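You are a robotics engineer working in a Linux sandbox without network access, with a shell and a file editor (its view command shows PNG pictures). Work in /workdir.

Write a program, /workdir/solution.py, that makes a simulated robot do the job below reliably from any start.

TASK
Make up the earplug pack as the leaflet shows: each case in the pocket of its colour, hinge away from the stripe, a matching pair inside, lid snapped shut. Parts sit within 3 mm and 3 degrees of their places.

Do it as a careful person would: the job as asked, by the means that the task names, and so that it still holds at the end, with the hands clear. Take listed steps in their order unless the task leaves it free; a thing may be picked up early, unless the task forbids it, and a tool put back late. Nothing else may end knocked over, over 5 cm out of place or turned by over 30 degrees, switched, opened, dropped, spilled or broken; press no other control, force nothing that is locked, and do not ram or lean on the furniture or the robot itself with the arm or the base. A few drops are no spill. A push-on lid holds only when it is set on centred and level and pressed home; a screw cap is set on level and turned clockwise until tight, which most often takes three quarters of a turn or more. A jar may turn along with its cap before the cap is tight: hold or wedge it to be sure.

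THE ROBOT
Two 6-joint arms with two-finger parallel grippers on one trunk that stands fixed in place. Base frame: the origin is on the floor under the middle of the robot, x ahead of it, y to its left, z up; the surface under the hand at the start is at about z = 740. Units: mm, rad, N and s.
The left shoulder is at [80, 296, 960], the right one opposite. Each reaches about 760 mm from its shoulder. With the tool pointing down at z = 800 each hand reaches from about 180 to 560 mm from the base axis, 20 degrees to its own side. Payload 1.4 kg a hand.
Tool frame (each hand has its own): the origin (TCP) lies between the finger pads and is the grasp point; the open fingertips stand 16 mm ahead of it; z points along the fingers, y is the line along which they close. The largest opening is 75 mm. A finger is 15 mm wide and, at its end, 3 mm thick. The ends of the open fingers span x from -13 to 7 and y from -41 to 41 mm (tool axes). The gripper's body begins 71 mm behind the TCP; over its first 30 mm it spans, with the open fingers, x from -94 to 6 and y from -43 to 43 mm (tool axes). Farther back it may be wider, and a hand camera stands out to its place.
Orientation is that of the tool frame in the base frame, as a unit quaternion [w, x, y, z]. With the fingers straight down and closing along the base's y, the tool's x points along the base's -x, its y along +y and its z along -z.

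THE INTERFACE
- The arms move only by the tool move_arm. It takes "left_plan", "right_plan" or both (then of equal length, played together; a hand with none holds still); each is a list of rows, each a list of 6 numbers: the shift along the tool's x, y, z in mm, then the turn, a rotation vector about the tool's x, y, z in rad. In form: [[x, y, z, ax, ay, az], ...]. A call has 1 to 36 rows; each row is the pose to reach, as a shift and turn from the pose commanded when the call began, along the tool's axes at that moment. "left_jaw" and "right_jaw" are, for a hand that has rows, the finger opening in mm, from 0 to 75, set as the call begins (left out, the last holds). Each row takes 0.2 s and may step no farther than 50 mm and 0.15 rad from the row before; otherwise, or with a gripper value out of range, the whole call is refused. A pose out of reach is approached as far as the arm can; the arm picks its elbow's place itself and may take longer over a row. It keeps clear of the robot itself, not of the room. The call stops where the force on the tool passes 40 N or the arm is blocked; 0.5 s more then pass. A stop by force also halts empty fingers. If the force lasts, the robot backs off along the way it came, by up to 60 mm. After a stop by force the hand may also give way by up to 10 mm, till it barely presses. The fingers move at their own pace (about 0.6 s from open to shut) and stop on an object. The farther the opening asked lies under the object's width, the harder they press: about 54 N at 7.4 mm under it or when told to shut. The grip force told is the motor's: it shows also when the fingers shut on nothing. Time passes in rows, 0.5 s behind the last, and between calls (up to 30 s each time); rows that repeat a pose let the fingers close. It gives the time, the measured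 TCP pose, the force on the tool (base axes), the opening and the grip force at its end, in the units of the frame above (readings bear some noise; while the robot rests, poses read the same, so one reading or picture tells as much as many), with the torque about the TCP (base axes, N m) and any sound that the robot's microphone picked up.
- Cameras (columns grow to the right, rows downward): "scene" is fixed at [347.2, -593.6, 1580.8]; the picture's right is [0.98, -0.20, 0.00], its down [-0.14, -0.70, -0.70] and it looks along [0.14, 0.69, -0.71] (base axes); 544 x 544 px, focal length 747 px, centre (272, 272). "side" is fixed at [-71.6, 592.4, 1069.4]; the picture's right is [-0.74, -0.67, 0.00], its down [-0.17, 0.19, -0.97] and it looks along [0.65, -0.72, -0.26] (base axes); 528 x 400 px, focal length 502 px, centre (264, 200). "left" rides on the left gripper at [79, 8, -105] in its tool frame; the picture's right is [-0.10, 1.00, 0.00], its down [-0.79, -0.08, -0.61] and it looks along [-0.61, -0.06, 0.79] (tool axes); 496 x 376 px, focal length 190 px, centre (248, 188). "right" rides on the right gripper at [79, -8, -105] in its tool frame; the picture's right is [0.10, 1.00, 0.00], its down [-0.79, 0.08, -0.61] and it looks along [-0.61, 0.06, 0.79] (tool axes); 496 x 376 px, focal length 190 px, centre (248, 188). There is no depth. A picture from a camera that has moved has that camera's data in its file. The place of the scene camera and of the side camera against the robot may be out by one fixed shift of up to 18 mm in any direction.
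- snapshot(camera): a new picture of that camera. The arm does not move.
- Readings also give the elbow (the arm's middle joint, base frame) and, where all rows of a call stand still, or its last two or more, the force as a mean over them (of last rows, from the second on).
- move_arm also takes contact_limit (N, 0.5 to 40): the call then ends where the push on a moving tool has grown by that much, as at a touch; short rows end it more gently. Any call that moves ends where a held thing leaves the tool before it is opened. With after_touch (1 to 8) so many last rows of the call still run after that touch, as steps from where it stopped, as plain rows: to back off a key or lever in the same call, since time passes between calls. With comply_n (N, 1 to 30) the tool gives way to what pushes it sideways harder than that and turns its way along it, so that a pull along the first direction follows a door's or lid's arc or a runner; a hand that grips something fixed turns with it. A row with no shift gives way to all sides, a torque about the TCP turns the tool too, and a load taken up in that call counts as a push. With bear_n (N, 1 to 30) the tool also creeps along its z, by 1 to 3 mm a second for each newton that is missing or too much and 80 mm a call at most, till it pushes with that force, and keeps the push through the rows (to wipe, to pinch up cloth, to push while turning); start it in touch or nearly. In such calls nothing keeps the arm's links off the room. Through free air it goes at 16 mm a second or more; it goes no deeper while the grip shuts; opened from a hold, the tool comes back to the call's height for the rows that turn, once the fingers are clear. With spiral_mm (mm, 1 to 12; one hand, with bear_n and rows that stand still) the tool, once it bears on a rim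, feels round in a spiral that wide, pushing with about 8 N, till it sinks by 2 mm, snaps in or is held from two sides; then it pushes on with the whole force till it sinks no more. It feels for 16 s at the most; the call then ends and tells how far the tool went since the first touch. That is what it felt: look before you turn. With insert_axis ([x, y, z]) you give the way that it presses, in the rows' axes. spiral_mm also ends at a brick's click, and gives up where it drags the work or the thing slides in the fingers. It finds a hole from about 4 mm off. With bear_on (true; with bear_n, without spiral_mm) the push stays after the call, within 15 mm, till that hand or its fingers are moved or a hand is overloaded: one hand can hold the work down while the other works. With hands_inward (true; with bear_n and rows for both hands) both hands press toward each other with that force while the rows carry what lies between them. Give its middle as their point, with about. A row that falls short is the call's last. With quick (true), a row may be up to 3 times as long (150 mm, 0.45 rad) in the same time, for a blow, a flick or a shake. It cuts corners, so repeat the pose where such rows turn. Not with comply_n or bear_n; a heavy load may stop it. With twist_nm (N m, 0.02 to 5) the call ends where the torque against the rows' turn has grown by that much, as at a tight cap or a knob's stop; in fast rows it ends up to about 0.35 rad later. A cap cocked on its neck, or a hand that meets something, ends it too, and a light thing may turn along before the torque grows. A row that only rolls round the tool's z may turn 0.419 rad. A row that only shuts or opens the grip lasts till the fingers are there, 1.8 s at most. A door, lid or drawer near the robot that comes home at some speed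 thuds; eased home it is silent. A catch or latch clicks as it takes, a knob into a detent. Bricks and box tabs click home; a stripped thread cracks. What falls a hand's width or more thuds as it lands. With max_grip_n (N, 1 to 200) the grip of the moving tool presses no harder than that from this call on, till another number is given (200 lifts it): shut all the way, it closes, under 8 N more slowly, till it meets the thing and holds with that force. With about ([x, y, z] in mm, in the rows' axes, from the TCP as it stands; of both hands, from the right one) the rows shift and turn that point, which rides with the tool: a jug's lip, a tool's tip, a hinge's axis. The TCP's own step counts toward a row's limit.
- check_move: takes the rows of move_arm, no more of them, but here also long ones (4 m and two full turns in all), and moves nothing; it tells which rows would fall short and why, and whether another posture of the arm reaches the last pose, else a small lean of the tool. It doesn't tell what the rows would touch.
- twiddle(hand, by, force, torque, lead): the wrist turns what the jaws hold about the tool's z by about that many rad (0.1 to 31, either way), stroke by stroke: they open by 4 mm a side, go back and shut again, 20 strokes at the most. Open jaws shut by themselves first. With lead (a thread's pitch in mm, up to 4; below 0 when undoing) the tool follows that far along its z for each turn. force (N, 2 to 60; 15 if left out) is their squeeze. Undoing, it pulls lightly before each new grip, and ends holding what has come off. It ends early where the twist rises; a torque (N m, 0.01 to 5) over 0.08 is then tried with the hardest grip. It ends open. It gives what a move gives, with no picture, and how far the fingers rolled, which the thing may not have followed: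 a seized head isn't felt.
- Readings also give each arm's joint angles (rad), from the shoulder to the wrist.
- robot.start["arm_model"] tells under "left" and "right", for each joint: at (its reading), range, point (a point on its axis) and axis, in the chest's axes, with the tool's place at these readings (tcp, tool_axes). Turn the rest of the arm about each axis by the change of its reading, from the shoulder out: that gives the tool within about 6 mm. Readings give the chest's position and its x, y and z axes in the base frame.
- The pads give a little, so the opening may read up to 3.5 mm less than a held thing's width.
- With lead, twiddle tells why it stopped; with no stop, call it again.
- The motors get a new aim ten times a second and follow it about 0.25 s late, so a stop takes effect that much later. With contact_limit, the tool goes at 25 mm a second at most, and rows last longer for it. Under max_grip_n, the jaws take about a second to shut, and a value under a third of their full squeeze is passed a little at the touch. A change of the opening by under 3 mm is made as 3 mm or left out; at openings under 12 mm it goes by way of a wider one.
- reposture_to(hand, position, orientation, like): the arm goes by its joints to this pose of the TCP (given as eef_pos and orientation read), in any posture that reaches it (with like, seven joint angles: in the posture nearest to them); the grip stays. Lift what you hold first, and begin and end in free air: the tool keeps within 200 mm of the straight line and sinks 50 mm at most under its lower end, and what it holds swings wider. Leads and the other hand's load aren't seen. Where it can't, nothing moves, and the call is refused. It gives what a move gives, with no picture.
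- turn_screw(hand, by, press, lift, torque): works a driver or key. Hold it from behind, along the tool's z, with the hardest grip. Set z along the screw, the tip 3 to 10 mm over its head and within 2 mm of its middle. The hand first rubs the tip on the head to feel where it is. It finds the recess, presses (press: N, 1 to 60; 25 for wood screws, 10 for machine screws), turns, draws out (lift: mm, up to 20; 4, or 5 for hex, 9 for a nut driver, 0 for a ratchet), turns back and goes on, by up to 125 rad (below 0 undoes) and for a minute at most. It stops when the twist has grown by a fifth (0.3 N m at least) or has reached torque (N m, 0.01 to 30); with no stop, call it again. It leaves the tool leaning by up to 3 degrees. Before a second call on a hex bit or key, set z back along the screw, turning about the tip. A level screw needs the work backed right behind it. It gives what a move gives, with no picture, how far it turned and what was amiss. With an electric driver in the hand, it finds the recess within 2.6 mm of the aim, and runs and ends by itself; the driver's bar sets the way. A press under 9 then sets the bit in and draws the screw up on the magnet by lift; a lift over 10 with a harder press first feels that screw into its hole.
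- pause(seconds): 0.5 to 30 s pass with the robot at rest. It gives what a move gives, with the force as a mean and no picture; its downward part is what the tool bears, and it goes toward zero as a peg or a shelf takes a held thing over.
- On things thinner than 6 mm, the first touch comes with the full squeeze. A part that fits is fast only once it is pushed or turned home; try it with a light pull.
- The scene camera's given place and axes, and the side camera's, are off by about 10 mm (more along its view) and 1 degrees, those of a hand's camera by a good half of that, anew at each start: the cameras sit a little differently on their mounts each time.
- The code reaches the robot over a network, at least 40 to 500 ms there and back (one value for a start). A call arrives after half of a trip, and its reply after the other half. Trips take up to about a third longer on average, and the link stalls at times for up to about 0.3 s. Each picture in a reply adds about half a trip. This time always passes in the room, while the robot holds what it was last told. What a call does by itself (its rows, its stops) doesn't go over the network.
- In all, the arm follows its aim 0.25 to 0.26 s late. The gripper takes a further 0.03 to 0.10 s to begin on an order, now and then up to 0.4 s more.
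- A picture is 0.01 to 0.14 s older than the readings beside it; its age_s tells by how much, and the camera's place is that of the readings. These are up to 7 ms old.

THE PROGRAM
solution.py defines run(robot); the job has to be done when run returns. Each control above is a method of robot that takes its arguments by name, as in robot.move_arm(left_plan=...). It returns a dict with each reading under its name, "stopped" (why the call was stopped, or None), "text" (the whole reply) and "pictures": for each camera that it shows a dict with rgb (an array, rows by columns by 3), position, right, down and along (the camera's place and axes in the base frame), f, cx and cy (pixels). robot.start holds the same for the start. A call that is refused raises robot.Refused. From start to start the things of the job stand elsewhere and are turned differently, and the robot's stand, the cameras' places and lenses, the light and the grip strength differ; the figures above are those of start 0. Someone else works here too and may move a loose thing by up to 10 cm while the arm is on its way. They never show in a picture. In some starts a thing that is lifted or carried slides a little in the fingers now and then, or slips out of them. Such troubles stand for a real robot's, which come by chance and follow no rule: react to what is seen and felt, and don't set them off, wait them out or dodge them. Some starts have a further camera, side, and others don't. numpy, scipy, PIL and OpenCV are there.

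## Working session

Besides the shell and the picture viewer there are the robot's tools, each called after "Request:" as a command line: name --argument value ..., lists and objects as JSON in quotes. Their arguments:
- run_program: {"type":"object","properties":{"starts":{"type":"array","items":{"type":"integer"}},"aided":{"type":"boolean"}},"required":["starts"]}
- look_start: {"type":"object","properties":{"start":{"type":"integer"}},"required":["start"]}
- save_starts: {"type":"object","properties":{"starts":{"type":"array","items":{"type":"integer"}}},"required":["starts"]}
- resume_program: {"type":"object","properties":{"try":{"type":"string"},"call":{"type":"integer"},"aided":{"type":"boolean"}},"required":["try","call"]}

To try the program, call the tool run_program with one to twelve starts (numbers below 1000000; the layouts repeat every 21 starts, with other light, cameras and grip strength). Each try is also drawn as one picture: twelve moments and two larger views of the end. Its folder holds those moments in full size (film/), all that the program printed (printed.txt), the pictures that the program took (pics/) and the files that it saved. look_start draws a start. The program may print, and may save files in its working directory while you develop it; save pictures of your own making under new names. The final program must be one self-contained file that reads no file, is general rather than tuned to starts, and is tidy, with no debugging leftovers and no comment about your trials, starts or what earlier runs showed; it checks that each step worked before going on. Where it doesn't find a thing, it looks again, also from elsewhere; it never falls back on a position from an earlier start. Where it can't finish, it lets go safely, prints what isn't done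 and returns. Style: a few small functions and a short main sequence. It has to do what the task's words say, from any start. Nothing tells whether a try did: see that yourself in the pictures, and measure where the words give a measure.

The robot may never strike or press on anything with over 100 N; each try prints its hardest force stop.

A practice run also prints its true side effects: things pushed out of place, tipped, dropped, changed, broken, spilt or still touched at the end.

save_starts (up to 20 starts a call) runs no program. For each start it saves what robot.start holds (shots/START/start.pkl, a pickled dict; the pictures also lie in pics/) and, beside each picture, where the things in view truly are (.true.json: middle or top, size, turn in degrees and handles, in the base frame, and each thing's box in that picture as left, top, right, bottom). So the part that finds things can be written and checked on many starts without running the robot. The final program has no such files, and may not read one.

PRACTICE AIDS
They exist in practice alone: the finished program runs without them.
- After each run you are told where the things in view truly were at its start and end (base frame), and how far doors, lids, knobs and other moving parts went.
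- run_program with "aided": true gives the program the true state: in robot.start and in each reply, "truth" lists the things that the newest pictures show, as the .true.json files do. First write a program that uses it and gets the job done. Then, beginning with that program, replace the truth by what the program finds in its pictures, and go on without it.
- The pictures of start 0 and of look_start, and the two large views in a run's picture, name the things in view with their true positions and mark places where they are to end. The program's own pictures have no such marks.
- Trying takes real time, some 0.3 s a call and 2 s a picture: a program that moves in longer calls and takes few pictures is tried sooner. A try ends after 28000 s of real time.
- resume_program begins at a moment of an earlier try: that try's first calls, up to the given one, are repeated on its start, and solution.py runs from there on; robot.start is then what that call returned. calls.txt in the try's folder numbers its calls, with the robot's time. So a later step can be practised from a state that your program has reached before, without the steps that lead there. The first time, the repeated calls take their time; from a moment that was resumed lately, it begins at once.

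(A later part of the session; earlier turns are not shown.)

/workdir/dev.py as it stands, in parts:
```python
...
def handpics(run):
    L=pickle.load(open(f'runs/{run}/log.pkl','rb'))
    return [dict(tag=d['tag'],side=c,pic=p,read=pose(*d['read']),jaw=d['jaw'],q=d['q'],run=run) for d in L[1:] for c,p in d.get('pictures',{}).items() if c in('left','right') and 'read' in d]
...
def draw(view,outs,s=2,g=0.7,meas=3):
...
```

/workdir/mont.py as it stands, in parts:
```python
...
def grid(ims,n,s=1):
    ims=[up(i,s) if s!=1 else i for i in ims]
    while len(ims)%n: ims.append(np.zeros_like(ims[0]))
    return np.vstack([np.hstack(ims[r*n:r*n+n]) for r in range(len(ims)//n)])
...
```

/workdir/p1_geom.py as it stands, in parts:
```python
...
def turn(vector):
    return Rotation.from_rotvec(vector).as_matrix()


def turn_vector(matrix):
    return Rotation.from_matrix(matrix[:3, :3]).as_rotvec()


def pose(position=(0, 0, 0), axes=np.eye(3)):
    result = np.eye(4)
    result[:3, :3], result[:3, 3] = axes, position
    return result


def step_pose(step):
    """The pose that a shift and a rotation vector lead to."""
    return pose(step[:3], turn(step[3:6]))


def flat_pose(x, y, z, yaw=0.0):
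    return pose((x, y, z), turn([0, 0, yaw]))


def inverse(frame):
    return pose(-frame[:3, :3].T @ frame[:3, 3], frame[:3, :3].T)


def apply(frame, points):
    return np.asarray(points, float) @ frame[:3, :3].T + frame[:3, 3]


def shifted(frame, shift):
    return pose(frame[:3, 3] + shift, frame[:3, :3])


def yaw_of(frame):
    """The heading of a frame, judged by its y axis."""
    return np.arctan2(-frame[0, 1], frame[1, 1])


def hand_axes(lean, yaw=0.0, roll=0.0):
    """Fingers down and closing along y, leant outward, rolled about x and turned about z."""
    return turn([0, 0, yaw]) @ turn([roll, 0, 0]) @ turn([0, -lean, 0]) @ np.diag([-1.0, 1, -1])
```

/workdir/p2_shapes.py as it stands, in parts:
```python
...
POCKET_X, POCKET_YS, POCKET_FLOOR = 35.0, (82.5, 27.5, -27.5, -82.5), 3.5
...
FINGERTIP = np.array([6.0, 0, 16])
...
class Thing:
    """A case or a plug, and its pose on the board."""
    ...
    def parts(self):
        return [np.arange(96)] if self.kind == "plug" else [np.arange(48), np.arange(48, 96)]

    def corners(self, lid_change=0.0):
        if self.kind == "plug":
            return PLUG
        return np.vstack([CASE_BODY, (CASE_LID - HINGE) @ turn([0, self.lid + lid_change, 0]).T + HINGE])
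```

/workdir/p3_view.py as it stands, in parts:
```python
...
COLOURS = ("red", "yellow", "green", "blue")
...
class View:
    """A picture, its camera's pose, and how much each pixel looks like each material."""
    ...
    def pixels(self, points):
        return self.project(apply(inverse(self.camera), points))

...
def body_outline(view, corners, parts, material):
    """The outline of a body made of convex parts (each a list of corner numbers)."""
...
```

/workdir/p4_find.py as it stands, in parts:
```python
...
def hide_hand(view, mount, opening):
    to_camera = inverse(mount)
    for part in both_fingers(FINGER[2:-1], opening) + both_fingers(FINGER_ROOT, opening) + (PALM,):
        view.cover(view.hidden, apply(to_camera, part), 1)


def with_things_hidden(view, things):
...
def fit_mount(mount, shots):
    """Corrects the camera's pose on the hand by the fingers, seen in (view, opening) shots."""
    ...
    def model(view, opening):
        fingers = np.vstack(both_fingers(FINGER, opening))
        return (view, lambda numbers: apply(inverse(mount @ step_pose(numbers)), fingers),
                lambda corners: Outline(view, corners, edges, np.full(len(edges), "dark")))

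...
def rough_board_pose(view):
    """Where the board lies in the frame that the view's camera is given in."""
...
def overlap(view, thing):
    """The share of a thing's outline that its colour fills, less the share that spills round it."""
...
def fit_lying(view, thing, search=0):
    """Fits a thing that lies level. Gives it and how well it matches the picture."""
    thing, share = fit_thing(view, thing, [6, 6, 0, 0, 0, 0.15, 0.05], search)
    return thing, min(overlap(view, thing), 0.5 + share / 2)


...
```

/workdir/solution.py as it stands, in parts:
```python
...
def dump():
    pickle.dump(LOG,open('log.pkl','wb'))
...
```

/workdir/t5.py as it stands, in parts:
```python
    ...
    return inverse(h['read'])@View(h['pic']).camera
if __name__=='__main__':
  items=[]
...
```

```bash
cd /workdir && cat > p5_arm.py <<'EOF'


# ---------------------------------------------------------------- the arms

JOINTS = [0, 1, 3, 4, 5, 6]
FRICTION = np.array([6, 23, 16, 16, 13, 14]) * 1e-3  # how far a moving joint trails its command
SCATTER = 2.2e-3  # how far from its goal a joint that has moved comes to rest
STRAIGHTEST_ELBOW = 2.72


class Trouble(Exception):
    """A step did not work out."""


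def difference(target, frame):
    """The shift and the rotation vector that lead from a frame to a target."""
    return np.append(target[:3, 3] - frame[:3, 3], turn_vector(target[:3, :3] @ frame[:3, :3].T))


def moved_by(frame, change):
    return pose(frame[:3, 3] + change[:3], turn(change[3:]) @ frame[:3, :3])


class Chain:
    """An arm's kinematics in the base frame."""

    def __init__(self, model, chest):
        self.home, self.limits = np.array(model["at"])[JOINTS], np.array(model["range"])[JOINTS]
        self.limits[2, 1] = min(self.limits[2, 1], 3.0)
        self.points = np.array(model["point"])[JOINTS] + chest
        self.axes = np.array(model["axis"])[JOINTS]
        self.axes /= np.linalg.norm(self.axes, axis=1, keepdims=True)
        self.end = pose(np.add(model["tcp"], chest), Rotation.from_matrix(np.transpose(model["tool_axes"])).as_matrix())

    def tool(self, joints):
        return self.tool_and_slopes(joints)[0]

    def tool_and_slopes(self, joints):
        frame, axes, points = np.eye(4), [], []
        for axis, point, rotation in zip(self.axes, self.points, turn(self.axes * (joints - self.home)[:, None])):
            axes.append(frame[:3, :3] @ axis), points.append(apply(frame, point))
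            frame = frame @ pose(point - rotation @ point, rotation)
        tool = frame @ self.end
        return tool, np.hstack([np.cross(axes, tool[:3, 3] - points), axes]).T

    def solve(self, target, joints):
        """The joint angles for a pose, sought from the given ones, and how far they miss it."""
        weights = np.array([1, 1, 1, 200, 200, 200.0])
        for _ in range(30):
            tool, slopes = self.tool_and_slopes(joints)
            miss, slopes = difference(target, tool) * weights, slopes * weights[:, None]
            if np.linalg.norm(miss) < 0.02:
                break
            step = np.linalg.solve(slopes.T @ slopes + 4 * np.eye(6), slopes.T @ miss)
            joints = np.clip(joints + step * min(1, 0.4 / np.abs(step).max()), *self.limits.T)
        return joints, np.linalg.norm(miss)


class Arm:
    """One arm, steered by where its fingertips truly are on the board.

    A Kalman filter learns the errors of the joint readings and of the board's pose from each
    picture of the hand's camera."""

    def __init__(self, robot, side):
        self.robot, self.side, self.reading = robot, side, robot.start
        self.sign = 1 if side == "left" else -1
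        self.chain = Chain(robot.start["arm_model"][side], robot.start["chest position"])
        self.aim = self.chain.tool(self.joints)
        self.mount = inverse(self.aim) @ View(robot.start["pictures"][side]).camera
        self.board, self.errors, self.residue = np.eye(4), np.zeros(12), np.zeros(6)
        self.doubt = np.diag(np.array([0.015, 0.02, 0.02, 0.05, 0.05, 0.05, 30, 30, 8, 0.015, 0.015, 0.06]) ** 2)

    @property
    def joints(self):
        return np.array(self.reading[self.side + "_joint angles"])[JOINTS]

    @property
    def opening(self):
        return self.reading[self.side + "_gripper_width"]

    @property
    def tips(self):
        """The frame between the fingertips' lowest corners, on the board."""
        return moved_by(self.tips_for(self.joints, self.errors), self.residue)

    def tips_for(self, joints, errors):
        return inverse(self.board @ step_pose(errors[6:])) @ self.chain.tool(joints + errors[:6]) @ pose(FINGERTIP)

    def joints_for(self, tips, near):
        tool = self.board @ step_pose(self.errors[6:]) @ moved_by(tips, -self.residue) @ pose(-FINGERTIP)
        joints, miss = self.chain.solve(tool, near + self.errors[:6])
        return joints - self.errors[:6], miss

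    def slopes(self, joints):
        """How the fingertips' frame shifts and turns with each joint."""
        here = self.tips_for(joints, self.errors)
        return np.column_stack([difference(self.tips_for(joints + nudge, self.errors), here) for nudge in np.eye(6) * 1e-4]) * 1e4

    def strain(self, tips):
        """How straight the elbow has to be for a pose; infinite where the pose is out of reach."""
        joints, miss = self.joints_for(tips, np.array([0, 0.6, 2.0, 1.0, 1.57, 0]))
        room = np.minimum(joints - self.chain.limits[:, 0], self.chain.limits[:, 1] - joints)
        return joints[2] if miss < 0.5 and room.min() > 0.05 else np.inf

    def play(self, commands, opening=None, **options):
        """Sends rows of joint commands, as the poses that they stand for."""
        poses = [self.chain.tool(np.clip(command, *self.chain.limits.T)) for command in commands]
        steps = [inverse(self.aim) @ target for target in poses]
        options[self.side + "_plan"] = [[*step[:3, 3], *turn_vector(step)] for step in steps]
        if opening is not None:
            options[self.side + "_jaw"] = float(np.clip(opening, 0, 75))
        self.reading = self.robot.move_arm(**options)
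        self.aim = self.chain.tool(self.joints) if self.reading["stopped"] else poses[-1]
        if self.reading["stopped"]:
            raise Trouble(f"the {self.side} arm stopped: {self.reading['stopped']}")

    def follow(self, path, **options):
        """Runs along joint angles, leading each moving joint by what friction holds it back."""
        path = np.vstack([self.joints, path])
        lead = FRICTION * np.clip(np.diff(path, axis=0) / 0.0005, -1, 1)
        rows = path[1:] + lead
        self.play([path[0] + 0.8 * lead[0], *rows, rows[-1], rows[-1], path[-1]], **options)

    def go(self, target, pace=20.0, **options):
        """Takes the fingertips to a pose along a straight line, at about pace mm a row."""
        start, joints, path = self.tips, self.joints, []
        change = difference(target, start)
        count = int(np.clip(max(np.linalg.norm(change[:3]) / pace, np.linalg.norm(change[3:]) / 0.05) + 1, 2, 32))
        for share in (1 - np.cos(np.linspace(0, np.pi, count + 1)[1:])) / 2:
            joints, miss = self.joints_for(moved_by(start, change * share), joints)
            path.append(joints)
        if miss > 3:
            raise Trouble(f"the {self.side} arm can't reach there")
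        self.follow(path, **options)

    def nudge(self, change, tolerance, rows=2, **options):
        """Makes a small change of pose with just those joints whose scatter is worth it."""
        slopes, wanted = self.slopes(self.joints) / tolerance[:, None], change / tolerance
        choices = []
        for used in product((0, 1), repeat=6):
            part = slopes * used
            step = np.linalg.solve(part.T @ part + 400 * np.eye(6), part.T @ wanted)
            choices.append((np.sum((wanted - part @ step) ** 2) + np.sum((SCATTER * part) ** 2), step))
        step = min(choices, key=lambda choice: choice[0])[1]
        self.follow(self.joints + np.outer(np.arange(1, rows + 1) / rows, step), **options)

    def set_fingers(self, opening, rows=3, **options):
        self.play([self.joints] * rows, opening, **options)

    def snapshot(self):
        return View(self.robot.snapshot(camera=self.side)["pictures"][self.side])

    def camera_for(self, errors):
        return self.tips_for(self.joints, errors) @ pose(-FINGERTIP) @ self.mount

    def look(self, clutter=(), view=None):
        """Takes a picture and finds the hand's place from it. Gives it, placed on the board."""
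        view = view or self.snapshot()
        hide_hand(view, self.mount, self.opening)
        view.camera = self.camera_for(self.errors)
        steps = [inverse(view.camera) @ self.camera_for(self.errors + nudge) for nudge in np.eye(12) * 1e-4]
        slopes = np.array([[*step[:3, 3], *turn_vector(step)] for step in steps]).T * 1e4
        passing = slopes[:, :6] @ slopes[:, :6].T * 1.2e-3 ** 2 + np.diag([0.4, 0.4, 0.4, 0.002, 0.002, 0.002]) ** 2
        root = np.linalg.cholesky(slopes @ self.doubt @ slopes.T + passing)
        doubt = 3 * np.linalg.norm(root * np.array([1.5, 1.5, 0.5, 190, 190, 100])[:, None]) / np.sqrt(2)
        numbers, share, remaining = fit_camera(with_things_hidden(view, clutter), root, doubt)
        if share < 0.55:
            raise Trouble(f"the {self.side} camera doesn't find the board")
        gain = self.doubt @ slopes.T @ np.linalg.inv(root).T
        self.errors = self.errors + gain @ numbers
        self.doubt = self.doubt - gain @ (np.eye(6) - remaining) @ gain.T + np.diag([4e-4] * 6 + [0.1] * 3 + [0] * 3) ** 2
        view.camera = view.camera @ step_pose(root @ numbers)
        self.residue = difference(view.camera @ inverse(self.mount) @ pose(FINGERTIP), self.tips_for(self.joints, self.errors))
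        return view
EOF
cat > hooks.py <<'EOF'


# ---------------------------------------------------------------- development hooks
import pickle, time, traceback, os
np.set_printoptions(precision=1, suppress=True, linewidth=220)
_LOG, _F, _T = [], open("log.txt", "w"), {"n": 0, "truth": None, "calls": 0}
def note(*a): print(*a, file=_F, flush=True)
def _ps(T):
    return f"({T[0,3]:.1f},{T[1,3]:.1f},{T[2,3]:.1f}|r{np.degrees(np.arcsin(T[2,1])):.1f} p{np.degrees(np.arctan2(-T[2,0],abs(T[2,2]))):.1f} y{np.degrees(yaw_of(T)):.1f})"
def _d(e): return f"{e[:3]}{np.degrees(e[3:])}"
_play = Arm.play
def play(self, commands, opening=None, **o):
    q0, t0 = self.joints, self.tips
    try: _play(self, commands, opening, **o)
    finally:
        _T["calls"] += 1; r = self.reading
        _LOG.append(dict(side=self.side, q0=q0, q=self.joints, cmd=np.array(commands), tips=self.tips, n=_T["calls"], f=r[self.side + "_force"], m=r[self.side + "_wrist_torque"], w=self.opening, text=r["text"][-300:]))
        extra = {k: v for k, v in r.items() if not k.startswith(("left", "right", "chest")) and k not in ("text", "pictures", "clock", "truth", "arm_model") and v}
        note(f" {_T['calls']:3d} {self.side[0]} {len(commands)}r {_ps(self.tips)} dq{((commands[-1]-q0)*1e3).round().astype(int)} miss{((commands[-1]-self.joints)*1e3).round().astype(int)} w{self.opening:.1f} F{np.array(r[self.side+'_force']).round().astype(int)}", extra or "")
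Arm.play = play
def snapshot(self):
    r = self.robot.snapshot(camera=self.side); _T["truth"] = r.get("truth"); _T["calls"] += 1
    v = View(r["pictures"][self.side]); v.n = _T["calls"]; return v
Arm.snapshot = snapshot
_fc = fit_camera
def fit_camera(view, root, doubt):
    out = _fc(view, root, doubt); _T["cam"] = f"share {out[1]:.2f} chi {np.linalg.norm(out[0]):.1f} doubt {doubt:.0f}"; return out
_look = Arm.look
def look(self, *a, **k):
    before = self.tips
    try: v = _look(self, *a, **k)
    except Trouble: note("     look failed", _T.get("cam")); raise
    note(f" {_T['calls']:3d} look {_ps(self.tips)} jump{(self.tips-before)[:3,3]} {_T['cam']}")
    _LOG.append(dict(look=_T["calls"], side=self.side, camera=v.camera, mount=self.mount, w=self.opening, q=self.joints, tips=self.tips, truth=_T["truth"], clutter=[(t.kind, t.colour, t.pose, t.lid) for t in (a[0] if a else [])]))
    return v
Arm.look = look
_ft = fit_thing
def fit_thing(view, thing, spread, search=0):
    t, share = _ft(view, thing, spread, search)
    if not _T.get("quiet"):
        note(f"       {t} {_ps(t.pose)} was {_ps(thing.pose)} lid {np.degrees(t.lid):.0f} share {share:.2f} overlap {overlap(view, t):.2f}")
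        _LOG.append(dict(fit=getattr(view, "n", 0), camera=view.camera, thing=(t.kind, t.colour, t.pose, t.lid), was=thing.pose))
    return t, share
_st = spot_things
def spot_things(*a):
    _T["quiet"] = True; out = _st(*a); _T["quiet"] = False
    for t, m in out: note(f"       spot {t} {_ps(t.pose)} {m:.2f}")
    return out
def _trace(name):
    f = globals().get(name)
    def g(*a, **k):
        note(name.upper(), *[getattr(x, "side", None) or (_ps(x) if isinstance(x, np.ndarray) and x.shape == (4, 4) else str(x)) for x in a if isinstance(x, (Arm, Thing, str, np.ndarray))])
        try: return f(*a, **k)
        except Trouble as e: note("TROUBLE in", name, e); raise
    if f: globals()[name] = g
for _n in "pick put park survey locate search shut_lid inspect".split(): _trace(_n)
_run = run
def run(robot):
    try: _run(robot)
    except Exception: note(traceback.format_exc()); print(traceback.format_exc()[-600:])
    finally: pickle.dump(_LOG, open("log.pkl", "wb"))
EOF
cat > p6_task.py <<'EOF'


# ---------------------------------------------------------------- picking and placing

TRAVEL = 50.0  # the fingertips' height on the way
GRIP_POINT = {"case": (-3.0, 0, 4.0), "plug": (-5.0, 0, -2.5)}
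READY_OPENING = {"case": 47.0, "plug": 20.0}
WIDTH = {"case": 35.0, "plug": 11.3}
SQUEEZE = {"case": 15.0, "plug": 10.0}


def limits(x, y, z, tilt=2.5, yaw=1.5):
    return np.array([x, y, z, *np.radians([tilt, tilt, yaw])])


def at_height(frame, z):
    return shifted(frame, [0, 0, z - frame[2, 3]])


def travel(arm, target, height=TRAVEL, **options):
    """Rises, then goes over to a pose above the target."""
    if arm.tips[2, 3] < height - 6:
        arm.go(at_height(arm.tips, height), pace=12)
    arm.go(at_height(target, height), **options)


def settle(arm, measure, tolerance, tries=6):
    """Corrects the hand until measure() gives a change within the tolerance."""
    for _ in range(tries):
        change = measure()
        if np.all(np.abs(change) < tolerance):
            return
        arm.nudge(change, tolerance)


def calibrate(arm):
    """Finds the camera's place on the hand and the board's place before the robot."""
    arm.go(pose((480, 130 * arm.sign, 900), hand_axes(np.radians(10))), opening=45)
    shots = [(arm.snapshot(), arm.opening)]
    arm.set_fingers(75)
    view = arm.snapshot()
    arm.mount, share = fit_mount(arm.mount, shots + [(view, arm.opening)])
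    view.camera = arm.camera_for(arm.errors)
    hide_hand(view, arm.mount, arm.opening)
    arm.board = rough_board_pose(view)
    return arm.look(view=view)


def park(arm):
    travel(arm, arm.tips, 90)
    arm.go(inverse(arm.board) @ pose((340, 330 * arm.sign, 930), hand_axes(np.radians(10))), pace=25)


def pick(arm, thing, grip, things):
    travel(arm, thing.pose @ grip, opening=READY_OPENING[thing.kind])

    def measure():
        thing.pose = fit_lying(arm.look(things), thing)[0].pose
        return difference(thing.pose @ grip, arm.tips)

    measure()
    arm.go(shifted(thing.pose @ grip, [0, 0, 1]), pace=10)
    settle(arm, measure, limits(3, 1, 1))
    held = inverse(arm.tips) @ thing.pose
    held[1, 3] = 0
    arm.set_fingers(0, rows=6, max_grip_n=SQUEEZE[thing.kind])
    return held


def put(arm, thing, held, goal, things):
    travel(arm, goal @ inverse(held))

    def measure(lift):
        nonlocal held
        thing.pose = arm.tips @ held
        before = arm.tips
        view = arm.look(things)
        thing.pose = fit_thing(view, replace(thing, pose=arm.tips @ held), [1.5, 0.7, 1.5, 0.01, 0.03, 0.02, 0.02])[0].pose
        held = inverse(arm.tips) @ thing.pose
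        note("       held", _ps(inverse(held)))
        return difference(shifted(goal, [0, 0, lift]) @ inverse(held), arm.tips)

    measure(0)
    arm.go(shifted(goal, [0, 0, 8]) @ inverse(held), pace=10)
    settle(arm, lambda: measure(7), limits(0.8, 0.8, 2))
    arm.nudge(difference(goal @ inverse(held), arm.tips), limits(0.7, 0.7, 1.5), rows=3)
    measure(0)
    arm.set_fingers(WIDTH[thing.kind] + 8)
    thing.pose = goal
    thing.pose = fit_lying(arm.look(things), thing)[0].pose
    arm.go(at_height(arm.tips, TRAVEL), pace=10)
    thing.pose = fit_lying(arm.look(things), thing)[0].pose


def run(robot):
    arms = [Arm(robot, "left"), Arm(robot, "right")]
    for arm in arms:
        view = calibrate(arm)
        arm.go(pose((0, 150 * arm.sign, 120), hand_axes(np.radians(10))))
        view = arm.look()
        things = [t for kind in ("case", "plug") for c in COLOURS for t, m in spot_things(view, kind, c) if t.pose[1, 3] * arm.sign > 0]
        for case in [t for t in things if t.kind == "case"]:
            goal = flat_pose(POCKET_X, POCKET_YS[COLOURS.index(case.colour)], POCKET_FLOOR)
            grips = [pose(GRIP_POINT["case"], hand_axes(np.radians(lean))) for lean in (25, 30, 35)]
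            strains = [max(arm.strain(at_height(p @ g, z)) for p in (goal, case.pose) for z in (5, TRAVEL)) for g in grips]
            note("strains", case, np.round(strains, 2).tolist())
            for g, s in zip(grips, strains):
                if s < STRAIGHTEST_ELBOW:
                    put(arm, case, pick(arm, case, g, things), goal, things)
                    break
        park(arm)
EOF
cat > build.sh <<'EOF'
#!/bin/sh
# ./build.sh [final] : concatenates the parts into solution.py
cd /workdir
cat p1_geom.py p2_shapes.py p3_view.py p4_find.py p5_arm.py p6_task.py > solution.py
[ "$1" = final ] || cat $1 hooks.py >> solution.py
python -m py_compile solution.py
EOF
chmod +x build.sh && ./build.sh && echo ok
```

```text
ok
```

Request:
run_program --starts '[5,0]'

```text
start 5: the program ran to its end; ended at 245 s after 140 calls; force stops 0; side effects: none; picture: runs/009_start5/film.png
truly, at the start (base frame, mm): tinted case middle [535.0, 195.0, 756.0], turned -90.0 degrees; silicone plug middle [438.0, -78.0, 766.0], turned -90.0 degrees; silicone plug middle [438.0, 186.0, 766.0], turned -90.0 degrees; tinted case middle [535.0, -205.0, 756.0], turned -90.0 degrees; silicone plug middle [438.0, 90.0, 766.0], turned -90.0 degrees; silicone plug middle [438.0, -174.0, 766.0], turned -90.0 degrees; tinted case middle [535.0, 265.0, 756.0], turned -90.0 degrees; silicone plug middle [438.0, 138.0, 766.0], turned -90.0 degrees; silicone plug middle [438.0, -30.0, 766.0], turned -90.0 degrees; tinted case middle [535.0, -135.0, 756.0], turned -90.0 degrees; silicone plug middle [438.0, -126.0, 766.0], turned -90.0 degrees; silicone plug middle [438.0, 234.0, 766.0], turned -90.0 degrees; earplug board middle [510.0, 30.0, 751.0], turned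 -90.0 degrees; blue case lid middle [571.0, -135.0, 767.0], turned to 146.3 degrees (shut 0.0, open 170.0); pack tray middle [540.0, 30.0, 755.0], turned -90.0 degrees; yellow case lid middle [571.0, -205.0, 767.0], turned to 146.3 degrees (shut 0.0, open 170.0)
truly, at the end (base frame, mm): tinted case middle [545.0, 112.0, 760.0], turned -90.0 degrees; silicone plug middle [438.0, -78.0, 766.0], turned -90.0 degrees; silicone plug middle [438.0, 186.0, 766.0], turned -90.0 degrees; tinted case middle [538.0, 56.0, 762.0], turned -90.0 degrees; silicone plug middle [438.0, 90.0, 766.0], turned -90.0 degrees; silicone plug middle [438.0, -174.0, 766.0], turned -90.0 degrees; tinted case middle [539.0, 2.0, 762.0], turned -90.0 degrees; silicone plug middle [438.0, 138.0, 766.0], turned -90.0 degrees; silicone plug middle [438.0, -30.0, 766.0], turned -90.0 degrees; tinted case middle [544.0, -53.0, 760.0], turned -90.0 degrees; silicone plug middle [438.0, -126.0, 766.0], turned -90.0 degrees; silicone plug middle [438.0, 234.0, 766.0], turned -90.0 degrees; yellow pyjama top middle [480.0, -616.0, 768.0], its own corners (two of the hem, then the upper outer ends) [[417.0, -598.0, 742.0], [446.0, -685.0, 742.0], [476.0, -712.0, 741.0], [436.0, -533.0, 741.0]], the middle of its top edge [580.0, -636.0, 742.0], 20% lying open; red case lid middle [581.0, 112.0, 771.0], turned to 148.0 degrees (shut 0.0, open 170.0); folded pyjama top middle [678.0, -466.0, 782.0], turned 65.0 degrees; folded pyjama top middle [672.0, -470.0, 761.0], turned 63.0 degrees
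truly, parts that move: blue case lid turns from 0 (shut) to 170 (open) degrees: 146.3 at the start, 146.3 to 147.2 on the way, 147.2 at the end; yellow case lid turns from 0 (shut) to 170 (open) degrees: 146.3 at the start, 146.3 to 147.3 on the way, 147.3 at the end; red case lid turns from 0 (shut) to 170 (open) degrees: 146.3 at the start, 146.3 to 148 on the way, 148 at the end; green case lid turns from 0 (shut) to 170 (open) degrees: 146.3 at the start, 146.3 to 148.1 on the way, 148.1 at the end

start 0: the program ran to its end; ended at 91 s after 63 calls; force stops 0; side effects: none; picture: runs/009_start0/film.png
truly, at the start (base frame, mm): tinted case middle [535.0, 245.0, 756.0], turned -90.0 degrees; silicone plug middle [438.0, -28.0, 766.0], turned -90.0 degrees; silicone plug middle [438.0, 236.0, 766.0], turned -90.0 degrees; tinted case middle [535.0, -155.0, 756.0], turned -90.0 degrees; silicone plug middle [438.0, 140.0, 766.0], turned -90.0 degrees; silicone plug middle [438.0, -124.0, 766.0], turned -90.0 degrees; tinted case middle [535.0, 315.0, 756.0], turned -90.0 degrees; silicone plug middle [438.0, 188.0, 766.0], turned -90.0 degrees; silicone plug middle [438.0, 20.0, 766.0], turned -90.0 degrees; tinted case middle [535.0, -85.0, 756.0], turned -90.0 degrees; silicone plug middle [438.0, -76.0, 766.0], turned -90.0 degrees; silicone plug middle [438.0, 284.0, 766.0], turned -90.0 degrees; red case lid middle [571.0, 245.0, 767.0], turned to 146.3 degrees (shut 0.0, open 170.0); green case lid middle [571.0, 315.0, 767.0], turned to 146.3 degrees (shut 0.0, open 170.0); earplug board middle [510.0, 80.0, 751.0], turned -90.0 degrees; yellow pyjama top middle [480.0, -566.0, 768.0], its own corners (two of the hem, then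 the upper outer ends) [[417.0, -548.0, 742.0], [446.0, -635.0, 742.0], [476.0, -662.0, 741.0], [436.0, -483.0, 741.0]], the middle of its top edge [580.0, -586.0, 742.0], 20% lying open
truly, at the end (base frame, mm): tinted case middle [543.0, 163.0, 760.0], turned -90.0 degrees; silicone plug middle [438.0, -28.0, 766.0], turned -90.0 degrees; silicone plug middle [438.0, 236.0, 766.0], turned -90.0 degrees; tinted case middle [535.0, -155.0, 756.0], turned -90.0 degrees; silicone plug middle [438.0, 140.0, 766.0], turned -90.0 degrees; silicone plug middle [438.0, -124.0, 766.0], turned -90.0 degrees; tinted case middle [543.0, 53.0, 760.0], turned -90.0 degrees; silicone plug middle [438.0, 188.0, 766.0], turned -90.0 degrees; silicone plug middle [438.0, 20.0, 766.0], turned -90.0 degrees; tinted case middle [535.0, -85.0, 756.0], turned -90.0 degrees; silicone plug middle [438.0, -76.0, 766.0], turned -90.0 degrees; silicone plug middle [438.0, 284.0, 766.0], turned -90.0 degrees; yellow case lid middle [571.0, -155.0, 767.0], turned to 146.4 degrees (shut 0.0, open 170.0); blue case lid middle [571.0, -85.0, 767.0], turned to 146.4 degrees (shut 0.0, open 170.0); green case lid middle [579.0, 53.0, 771.0], turned to 146.9 degrees (shut 0.0, open 170.0); pack tray middle [539.0, 80.0, 755.0], turned -90.0 degrees
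truly, parts that move: red case lid turns from 0 (shut) to 170 (open) degrees: 146.3 at the start, 146.3 to 146.9 on the way, 146.9 at the end; green case lid turns from 0 (shut) to 170 (open) degrees: 146.3 at the start, 146.3 to 146.9 on the way, 146.9 at the end; yellow case lid turns from 0 (shut) to 170 (open) degrees: 146.4 at the start, 146.4 to 146.4 on the way, 146.4 at the end; blue case lid turns from 0 (shut) to 170 (open) degrees: 146.4 at the start, 146.4 to 146.4 on the way, 146.4 at the end
Traceback (most recent call last):
  File "solution.py", line 848, in run
    try: _run(robot)
         ~~~~^^^^^^^
  File "solution.py", line 777, in run
    arm.go(pose((0, 150 * arm.sign, 120), hand_axes(np.radians(10))))
    ~~~~~~^^^^^^^^^^^^^^^^^^^^^^^^^^^^^^^^^^^^^^^^^^^^^^^^^^^^^^^^^^^
  File "solution.py", line 637, in go
    raise Trouble(f"the {self.side} arm can't reach there")
<run_path>.Trouble: the right arm can't reach there
```

```bash
cd /workdir && cat runs/009_start5/log.txt | cut -c1-170 | head -120
```

```text
   1 l 15r (478.9,129.1,899.5|r-0.1 p9.7 y-0.3) dq[-130  570 -550 -184   75 -126] miss[-1 -1  0 -2  4  3] w45.0 F[-5  2 -2] 
   3 l 3r (478.6,128.2,900.3|r-0.1 p9.8 y-0.4) dq[0 0 0 0 0 0] miss[-2  2  0  0  0  0] w75.0 F[0 1 1] 
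   4 look (-32.7,98.9,149.2|r2.8 p10.5 y-5.1) jump[  2.1 -13.6  -0.2] share 0.89 chi 1.3 doubt 136
   5 l 8r (2.7,151.4,121.8|r-0.3 p10.6 y-0.0) dq[-149   44   40  -96  -58  -50] miss[ 5  5 -2  8  3  6] w75.0 F[1 0 1] 
   6 look (-0.3,154.7,121.8|r-0.3 p10.7 y0.1) jump[-3.   3.3 -0.1] share 0.89 chi 2.0 doubt 9
       spot red case (25.9,164.6,-0.0|r0.0 p0.0 y0.8) 0.87
       spot green case (25.6,234.1,-0.0|r0.0 p0.0 y3.5) 0.77
       spot blue case (25.1,-165.1,-0.0|r0.0 p0.0 y1.4) 0.69
       spot red plug (-71.7,156.1,14.5|r-0.0 p0.0 y-1.1) 0.78
       spot yellow plug (-71.6,59.3,14.5|r0.0 p0.0 y4.3) 0.76
       spot yellow plug (77.8,-251.3,5.7|r-0.0 p-0.0 y-37.8) 0.71
       spot green plug (-71.5,108.1,14.5|r0.0 p0.0 y0.3) 0.77
       spot green plug (-71.7,-59.8,14.5|r0.0 p-0.0 y14.7) 0.75
       spot blue plug (-71.7,204.5,14.5|r-0.0 p0.0 y-4.6) 0.78
strains red case [1.57, 1.7, 1.82]
PICK left red case (-3.0,0.0,4.0|r0.0 p25.0 y-0.0)
   7 l 9r (19.6,164.0,45.3|r0.0 p24.4 y0.8) dq[  -4  -99  499 -641   67  -10] miss[-2 -6 -7  2  1 -3] w47.0 F[-2  1 -1] 
   8 look (18.8,162.8,45.1|r0.2 p24.3 y0.8) jump[-0.8 -1.2 -0.2] share 0.95 chi 1.3 doubt 7
       red case (26.5,165.3,-0.0|r0.0 p0.0 y-0.5) was (25.9,164.6,-0.0|r0.0 p0.0 y0.8) lid 150 share 0.78 overlap 0.89
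   9 l 9r (21.9,165.5,4.0|r-0.0 p24.6 y-0.4) dq[ -10   79   41 -137  -14  -30] miss[ 0 -2  1 -7  1 -2] w47.0 F[4 0 0] 
  10 look (22.5,164.1,4.5|r-0.1 p24.7 y-0.5) jump[ 0.6 -1.4  0.5] share 0.93 chi 1.7 doubt 5
       red case (27.0,165.7,-0.0|r0.0 p0.0 y-0.6) was (26.5,165.3,-0.0|r0.0 p0.0 y-0.5) lid 149 share 0.79 overlap 0.90
  11 l 6r (22.8,164.1,5.5|r0.4 p24.8 y-0.8) dq[ 0  0  0  0  8 -3] miss[-3  2  0  0  1  2] w47.0 F[ 2 -1  0] 
  12 look (22.7,165.8,4.5|r0.5 p24.7 y-0.7) jump[-0.2  1.6 -1. ] share 0.94 chi 1.1 doubt 4
       red case (26.9,165.6,-0.0|r0.0 p0.0 y-0.7) was (27.0,165.7,-0.0|r0.0 p0.0 y-0.6) lid 149 share 0.77 overlap 0.89
  13 l 6r (22.5,164.8,4.5|r0.5 p24.8 y-0.8) dq[0 0 0 0 0 0] miss[-2  0  0  0  0  0] w34.2 F[ 1  1 -1] 
PUT left red case (-2.0,0.0,5.9|r0.4 p-24.8 y-0.2) (35.0,82.5,3.5|r0.0 p-0.0 y-0.0)
  14 l 8r (21.3,165.3,47.7|r0.6 p24.5 y-0.9) dq[  0 -85 -50 135   0   0] miss[ 0 -3 -3  1  0  2] w34.2 F[-5  2  0] 
  15 l 9r (30.1,83.0,48.4|r0.4 p24.5 y-0.1) dq[ 162  131 -247  132   71  165] miss[ 1 -3 -1 -1  3  1] w34.2 F[0 0 0] 
  16 look (29.9,82.6,48.3|r0.5 p24.5 y-0.1) jump[-0.2 -0.4 -0.1] share 0.93 chi 1.0 doubt 5
       red case (34.8,82.3,43.0|r0.0 p1.2 y-0.2) was (34.2,82.6,43.7|r0.0 p0.3 y-0.1) lid 146 share 0.86 overlap 0.84
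       held (-5.0,0.3,5.2|r0.5 p25.7 y0.0)
  17 l 8r (28.3,82.3,16.8|r0.3 p25.5 y0.0) dq[   2   33   80 -132    9    2] miss[-1  5 -7  1  4 -2] w34.2 F[-3  1 -1] 
  18 look (29.0,83.2,16.9|r0.2 p25.5 y0.2) jump[0.7 0.9 0.1] share 0.90 chi 1.2 doubt 4
       red case (34.6,82.7,11.7|r-0.3 p0.4 y0.6) was (33.9,82.9,11.7|r-0.3 p0.2 y0.2) lid 146 share 0.78 overlap 0.80
       held (-5.6,0.5,5.1|r0.4 p25.9 y-0.4)
  19 l 7r (30.7,83.4,11.0|r0.1 p25.6 y0.0) dq[  0  19   0 -16   0  -3] miss[2 5 0 1 2 2] w34.2 F[-1  0  0] 
  20 look (30.5,83.0,10.6|r0.3 p25.5 y-0.2) jump[-0.1 -0.4 -0.4] share 0.89 chi 1.6 doubt 4
       red case (36.5,82.3,5.1|r-0.1 p0.2 y0.4) was (36.1,82.5,5.4|r-0.2 p0.4 y0.1) lid 146 share 0.83 overlap 0.79
       held (-6.0,0.7,5.4|r0.4 p25.8 y-0.6)
  21 l 3r (30.5,83.0,10.6|r0.3 p25.5 y-0.2) dq[0 0 0 0 0 0] miss[0 0 0 0 0 0] w43.2 F[0 1 0] 
  22 look (30.5,83.1,10.6|r0.3 p25.5 y-0.2) jump[ 0.   0.1 -0. ] share 0.85 chi 1.1 doubt 4
       red case (38.0,82.1,3.5|r0.0 p0.0 y0.4) was (35.0,82.5,3.5|r0.0 p-0.0 y-0.0) lid 149 share 0.76 overlap 0.74
  23 l 8r (29.3,83.6,45.7|r0.4 p25.2 y-0.2) dq[  0 -64 -50 114   0   0] miss[ 0 -7 -3  3  0  0] w43.2 F[ 0  0 -1] 
  24 look (29.6,83.4,46.4|r0.4 p25.2 y-0.3) jump[ 0.2 -0.2  0.7] share 0.92 chi 1.1 doubt 4
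       red case (37.1,81.3,3.5|r0.0 p0.0 y1.7) was (38.0,82.1,3.5|r0.0 p0.0 y0.4) lid 147 share 0.78 overlap 0.74
strains green case [1.64, 1.77, 1.89]
PICK left green case (-3.0,0.0,4.0|r0.0 p25.0 y-0.0)
  25 l 12r (20.3,233.9,44.4|r-0.0 p24.4 y3.4) dq[-314 -163  277 -137 -107 -224] miss[ 0 -9 -6  6  3  2] w47.2 F[ 1  0 -1] 
  26 look (21.7,233.5,45.3|r-0.2 p24.6 y3.5) jump[ 1.4 -0.4  0.8] share 0.93 chi 1.7 doubt 5
       green case (27.0,235.0,-0.0|r-0.0 p0.0 y-0.5) was (25.6,234.1,-0.0|r0.0 p0.0 y3.5) lid 150 share 0.88 overlap 0.81
  27 l 9r (22.6,234.3,4.0|r-0.2 p24.7 y-0.7) dq[  -7   81   42 -133  -29  -72] miss[ 0 -1 -2 -2  4  1] w47.2 F[-4  0  0] 
  28 look (22.1,234.2,4.2|r-0.2 p24.8 y-0.7) jump[-0.5 -0.1  0.3] share 0.91 chi 1.5 doubt 4
       green case (25.2,234.9,0.0|r0.0 p0.0 y-0.0) was (27.0,235.0,-0.0|r-0.0 p0.0 y-0.5) lid 147 share 0.78 overlap 0.79
  29 l 6r (22.1,234.2,4.2|r-0.2 p24.8 y-0.7) dq[0 0 0 0 0 0] miss[0 0 0 0 0 0] w34.4 F[ 0 -1  2] 
PUT left green case (-1.1,0.0,5.1|r-0.5 p-24.8 y-0.5) (35.0,-27.5,3.5|r0.0 p-0.0 y-0.0)
  30 l 8r (20.8,234.0,46.0|r-0.3 p24.3 y-0.7) dq[  0 -90 -49 139   0   0] miss[  0 -10   2  -1   2   0] w34.4 F[ 4 -1  1] 
  31 l 18r (30.6,-29.2,52.9|r-0.5 p24.6 y-0.8) dq[ 506  443 -845  451  200  471] miss[ -2   2   7 -10   6  -2] w34.4 F[0 0 1] 
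  32 look (30.0,-27.6,50.9|r-0.4 p24.3 y-0.7) jump[-0.6  1.6 -2. ] share 0.90 chi 1.9 doubt 5
       green case (34.4,-27.9,46.3|r-0.1 p1.7 y0.0) was (33.0,-27.6,46.6|r-0.2 p0.6 y-0.1) lid 146 share 0.78 overlap 0.77
       held (-4.5,0.4,4.4|r-0.3 p26.0 y-0.8)
  33 l 8r (28.8,-26.7,12.0|r0.0 p25.7 y-0.7) dq[   5   -6  159 -178   19   -2] miss[-2 -6 -2  0 -2 -2] w34.2 F[ 6 -5  1] 
  34 look (28.5,-27.0,11.4|r0.1 p25.7 y-0.8) jump[-0.3 -0.3 -0.6] share 0.84 chi 1.6 doubt 4
       green case (34.3,-27.4,6.8|r0.4 p2.5 y-0.1) was (33.1,-27.3,7.0|r0.3 p0.3 y-0.0) lid 147 share 0.78 overlap 0.81
       held (-6.0,0.5,4.3|r-0.3 p28.2 y-0.7)
  35 l 6r (28.5,-26.6,10.9|r0.2 p25.7 y-1.1) dq[ 0 -5  0  0  0 -6] miss[ 0 -5 -2  2  0 -1] w34.2 F[ 5 -3 -1] 
  36 look (28.6,-26.7,11.5|r0.2 p25.7 y-1.1) jump[ 0.1 -0.1  0.6] share 0.84 chi 1.1 doubt 4
       green case (34.6,-27.3,6.7|r0.5 p2.7 y-0.4) was (34.4,-27.2,6.9|r0.5 p2.5 y-0.4) lid 146 share 0.82 overlap 0.81
       held (-6.2,0.6,4.5|r-0.2 p28.4 y-0.8)
  37 l 6r (27.9,-26.3,11.3|r0.3 p25.5 y-1.1) dq[ 0 -7  0  4  0  0] miss[ 0 -7  0  1  0  0] w34.2 F[-6  4 -1] 
  38 look (27.7,-26.2,11.5|r0.3 p25.5 y-1.1) jump[-0.2  0.1  0.2] share 0.83 chi 1.1 doubt 4
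       green case (34.0,-26.8,6.5|r0.6 p2.8 y-0.3) was (33.7,-26.8,6.7|r0.6 p2.9 y-0.4) lid 146 share 0.79 overlap 0.81
       held (-6.5,0.7,4.6|r-0.2 p28.3 y-0.8)
  39 l 6r (27.4,-26.0,11.9|r0.4 p25.4 y-1.1) dq[ 0 -6  0  0  0  0] miss[ 0 -6  2 -4  0  0] w34.2 F[0 1 0] 
  40 look (27.6,-26.1,11.7|r0.4 p25.4 y-1.1) jump[ 0.2 -0.2 -0.1] share 0.82 chi 0.6 doubt 4
       green case (34.0,-26.8,6.6|r0.6 p2.8 y-0.2) was (33.8,-26.8,6.8|r0.6 p2.9 y-0.3) lid 146 share 0.81 overlap 0.81
       held (-6.7,0.7,4.8|r-0.2 p28.2 y-0.9)
  41 l 6r (27.8,-26.3,12.3|r0.3 p25.5 y-1.1) dq[ 0 -6  0  0  0  0] miss[ 0 -4 -2  2  0  0] w34.2 F[ 7 -4  2] 
  42 look (27.3,-26.0,11.5|r0.4 p25.4 y-1.1) jump[-0.5  0.3 -0.9] share 0.82 chi 1.1 doubt 4
       green case (34.0,-26.7,6.2|r0.6 p2.7 y-0.1) was (33.8,-26.7,6.4|r0.6 p2.8 y-0.2) lid 146 share 0.81 overlap 0.81
       held (-6.9,0.8,4.9|r-0.2 p28.1 y-1.0)
  43 l 6r (26.9,-25.7,11.4|r0.4 p25.3 y-1.1) dq[ 0 -7  0  0  0  0] miss[ 0 -7  0 -2  0  0] w34.2 F[-1  2 -1] 
  44 look (27.1,-25.9,11.6|r0.4 p25.4 y-1.1) jump[ 0.2 -0.1  0.2] share 0.81 chi 0.7 doubt 4
       green case (33.9,-26.6,6.2|r0.6 p2.7 y-0.1) was (33.8,-26.6,6.3|r0.7 p2.7 y-0.1) lid 146 share 0.77 overlap 0.81
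       held (-7.1,0.8,5.0|r-0.2 p28.0 y-1.0)
  45 l 6r (26.7,-25.6,11.5|r0.5 p25.3 y-1.1) dq[ 0 -7  0  0  0  0] miss[ 0 -7  0 -2  0  0] w34.2 F[-2  1 -1] 
  46 l 7r (28.2,-27.1,11.2|r-0.0 p25.6 y-0.7) dq[  0   0  14 -23   0   5] miss[  0   0  11 -12   0  -4] w34.2 F[0 1 0] 
  47 look (28.4,-27.2,11.5|r-0.0 p25.7 y-0.7) jump[ 0.2 -0.1  0.3] share 0.84 chi 0.7 doubt 4
       green case (35.5,-28.0,6.0|r0.2 p2.5 y0.3) was (35.3,-27.9,6.1|r0.2 p2.3 y0.3) lid 146 share 0.84 overlap 0.81
       held (-7.3,0.8,5.2|r-0.2 p28.2 y-1.1)
  48 l 3r (28.9,-27.5,12.1|r-0.1 p25.8 y-0.7) dq[0 0 0 0 0 0] miss[0 0 2 0 0 0] w43.2 F[-5  4 -1] 
  49 look (28.5,-27.3,11.5|r-0.0 p25.7 y-0.7) jump[-0.4  0.3 -0.6] share 0.82 chi 0.9 doubt 4
       green case (38.8,-27.2,3.5|r0.0 p0.0 y-0.8) was (35.0,-27.5,3.5|r0.0 p-0.0 y-0.0) lid 147 share 0.51 overlap 0.75
  50 l 8r (26.8,-26.3,47.4|r0.2 p25.4 y-0.8) dq[ -1 -41 -75 116   0   0] miss[-1 -1 -7  1  0  2] w43.2 F[ 1 -1 -1] 
  51 look (27.0,-26.2,47.3|r0.2 p25.4 y-0.7) jump[ 0.2  0.2 -0.1] share 0.89 chi 0.7 doubt 4
       green case (36.3,-28.2,3.5|r0.0 p0.0 y0.9) was (38.8,-27.2,3.5|r0.0 p0.0 y-0.8) lid 150 share 0.59 overlap 0.79
PARK left
  52 l 8r (27.3,-25.4,91.3|r0.4 p25.1 y-0.6) dq[  -1  -13 -145  158    0   -1] miss[  1 -13  31 -24   0  -1] w43.2 F[ 4 -2  1] 
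  53 l 6r (27.3,-25.4,86.9|r0.4 p25.0 y-0.6) dq[  1 -13  31 -24   0  -1] miss[  1 -13  14  -8   0  -1] w43.2 F[ 5 -3  1] 
  54 l 21r (-152.3,325.3,179.0|r-0.1 p9.7 y-6.0) dq[-768 -942 1102   45 -281 -814] miss[-6 -2  2 -6  0 -6] w43.2 F[2 0 1] 
  55 r 13r (477.6,-129.4,899.9|r-0.1 p10.0 y0.1) dq[-238  397 -453 -107   61 -228] miss[ -3   9 -17   6  -1  -2] w45.0 F[-3  0 -1] 
  57 r 3r (477.6,-129.3,899.8|r-0.2 p10.0 y0.1) dq[0 0 0 0 0 0] miss[-1  0  0  0 -2  0] w75.0 F[1 1 2] 
  58 look (-33.4,-158.6,149.1|r-0.9 p10.8 y1.4) jump[-4.4  2.5  0.2] share 0.87 chi 0.6 doubt 137
  59 r 7r (-1.3,-148.2,122.8|r0.1 p10.2 y0.0) dq[ -19  220 -281   68  -19    9] miss[-4 11 -9  2  0 -4] w75.0 F[-4 -2  0] 
  60 look (-0.4,-149.2,123.0|r0.1 p10.3 y-0.1) jump[ 0.8 -0.9  0.2] share 0.86 chi 0.9 doubt 7
       spot red case (34.7,82.8,3.5|r-0.0 p0.0 y-1.5) 0.67
       spot yellow case (25.3,-237.5,-0.0|r0.0 p0.0 y4.4) 0.86
       spot green case (30.1,-29.3,7.8|r-0.0 p0.0 y-3.7) 0.64
       spot blue case (28.2,-166.1,-0.0|r0.0 p0.0 y1.9) 0.82
       spot red plug (-71.9,-107.9,14.5|r0.0 p0.0 y-1.7) 0.81
       spot yellow plug (-72.0,-203.8,14.5|r-0.0 p0.0 y-0.7) 0.85
       spot yellow plug (-65.6,60.1,14.5|r0.0 p-0.0 y-76.1) 0.48
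       spot green plug (-71.6,-60.0,14.5|r0.0 p0.0 y-0.7) 0.74
       spot blue plug (-72.1,-156.0,14.5|r0.0 p0.0 y0.5) 0.82
strains yellow case [inf, inf, 1.84]
PICK right yellow case (-3.0,0.0,4.0|r0.0 p35.0 y-0.0)
  61 r 13r (19.2,-237.0,45.3|r0.0 p34.3 y4.7) dq[ -156  -387  1082 -1133    19  -254] miss[-2 -7 -5  0  3  2] w47.0 F[2 1 0] 
  62 look (16.5,-236.6,45.3|r-0.1 p34.2 y4.9) jump[-2.7  0.4  0. ] share 0.92 chi 1.4 doubt 11
       yellow case (26.2,-234.9,0.0|r0.0 p0.0 y0.4) was (25.3,-237.5,-0.0|r0.0 p0.0 y4.4) lid 150 share 0.79 overlap 0.83
  63 r 9r (23.2,-235.8,4.4|r0.1 p34.9 y0.4) dq[  12  111    8 -126   52   75] miss[ 2 -2  1 -1  2  0] w47.0 F[-1  0  0] 
```

```bash
cd /workdir && cat > show.py <<'EOF'
from dev import *
def load(run): return pickle.load(open(f'runs/{run}/log.pkl','rb'))
def getview(run,n,L=None):
    L=L or load(run);d=[d for d in L if d.get('look')==n][0]
    f=glob.glob(f'runs/{run}/pics/{n:03d}_*.png')[0];j=json.load(open(f[:-4]+'.json'))
    j=j.get('camera',j);j['rgb']=cv2.imread(f)[:,:,::-1]
    v=View(j);v.camera=d['camera'];hide_hand(v,d['mount'],d['w']);return v,d
def crop(run,n,half=(62,50),s=4,things=None,over=True,g=.7):
    L=load(run);v,d=getview(run,n,L)
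    T=things or [Thing(*e['thing']) for e in L if e.get('fit')==n][-1:]
    O=[body_outline(v,apply(inverse(v.camera)@t.pose,t.corners()),t.parts(),t.colour+' tint') for t in T]
    c=v.pixels(T[0].pose[:3,3]+[10*(T[0].kind=='case'),0,10*(T[0].kind=='case')] if T else d['tips'][:3,3])
    c=np.clip(c,half,np.array([496,376])-half).astype(int)
    im=draw(v,O if over else [],s=s,g=g)[s*(c[1]-half[1]):s*(c[1]+half[1]),s*(c[0]-half[0]):s*(c[0]+half[0])].copy()
    cv2.putText(im,str(n),(3,14),0,.5,(255,255,255));return im
if __name__=='__main__':
    a=sys.argv;o={k:eval(v) for k,v in (x.split('=') for x in a[3:])};n=o.pop('n',3)
    cv2.imwrite('v/a.png',grid([crop(a[1],int(k),**o) for k in a[2].split(',')],n))
EOF
cat runs/009_start5/pics/016_left.json | head -c 600; python show.py 009_start5 8,12,16,20,47,51 "half=(50,45)" s=5
```

```text
cat: runs/009_start5/pics/016_left.json: No such file or directory
Traceback (most recent call last):
  File "/workdir/show.py", line 18, in <module>
    cv2.imwrite('v/a.png',grid([crop(a[1],int(k),**o) for k in a[2].split(',')],n))
                                ~~~~^^^^^^^^^^^^^^^^^
  File "/workdir/show.py", line 9, in crop
    L=load(run);v,d=getview(run,n,L)
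                    ~~~~~~~^^^^^^^^^
  File "/workdir/show.py", line 5, in getview
    f=glob.glob(f'runs/{run}/pics/{n:03d}_*.png')[0];j=json.load(open(f[:-4]+'.json'))
      ~~~~~~~~~~~~~~~~~~~~~~~~~~~~~~~~~~~~~~~~~~~^^^
IndexError: list index out of range
```

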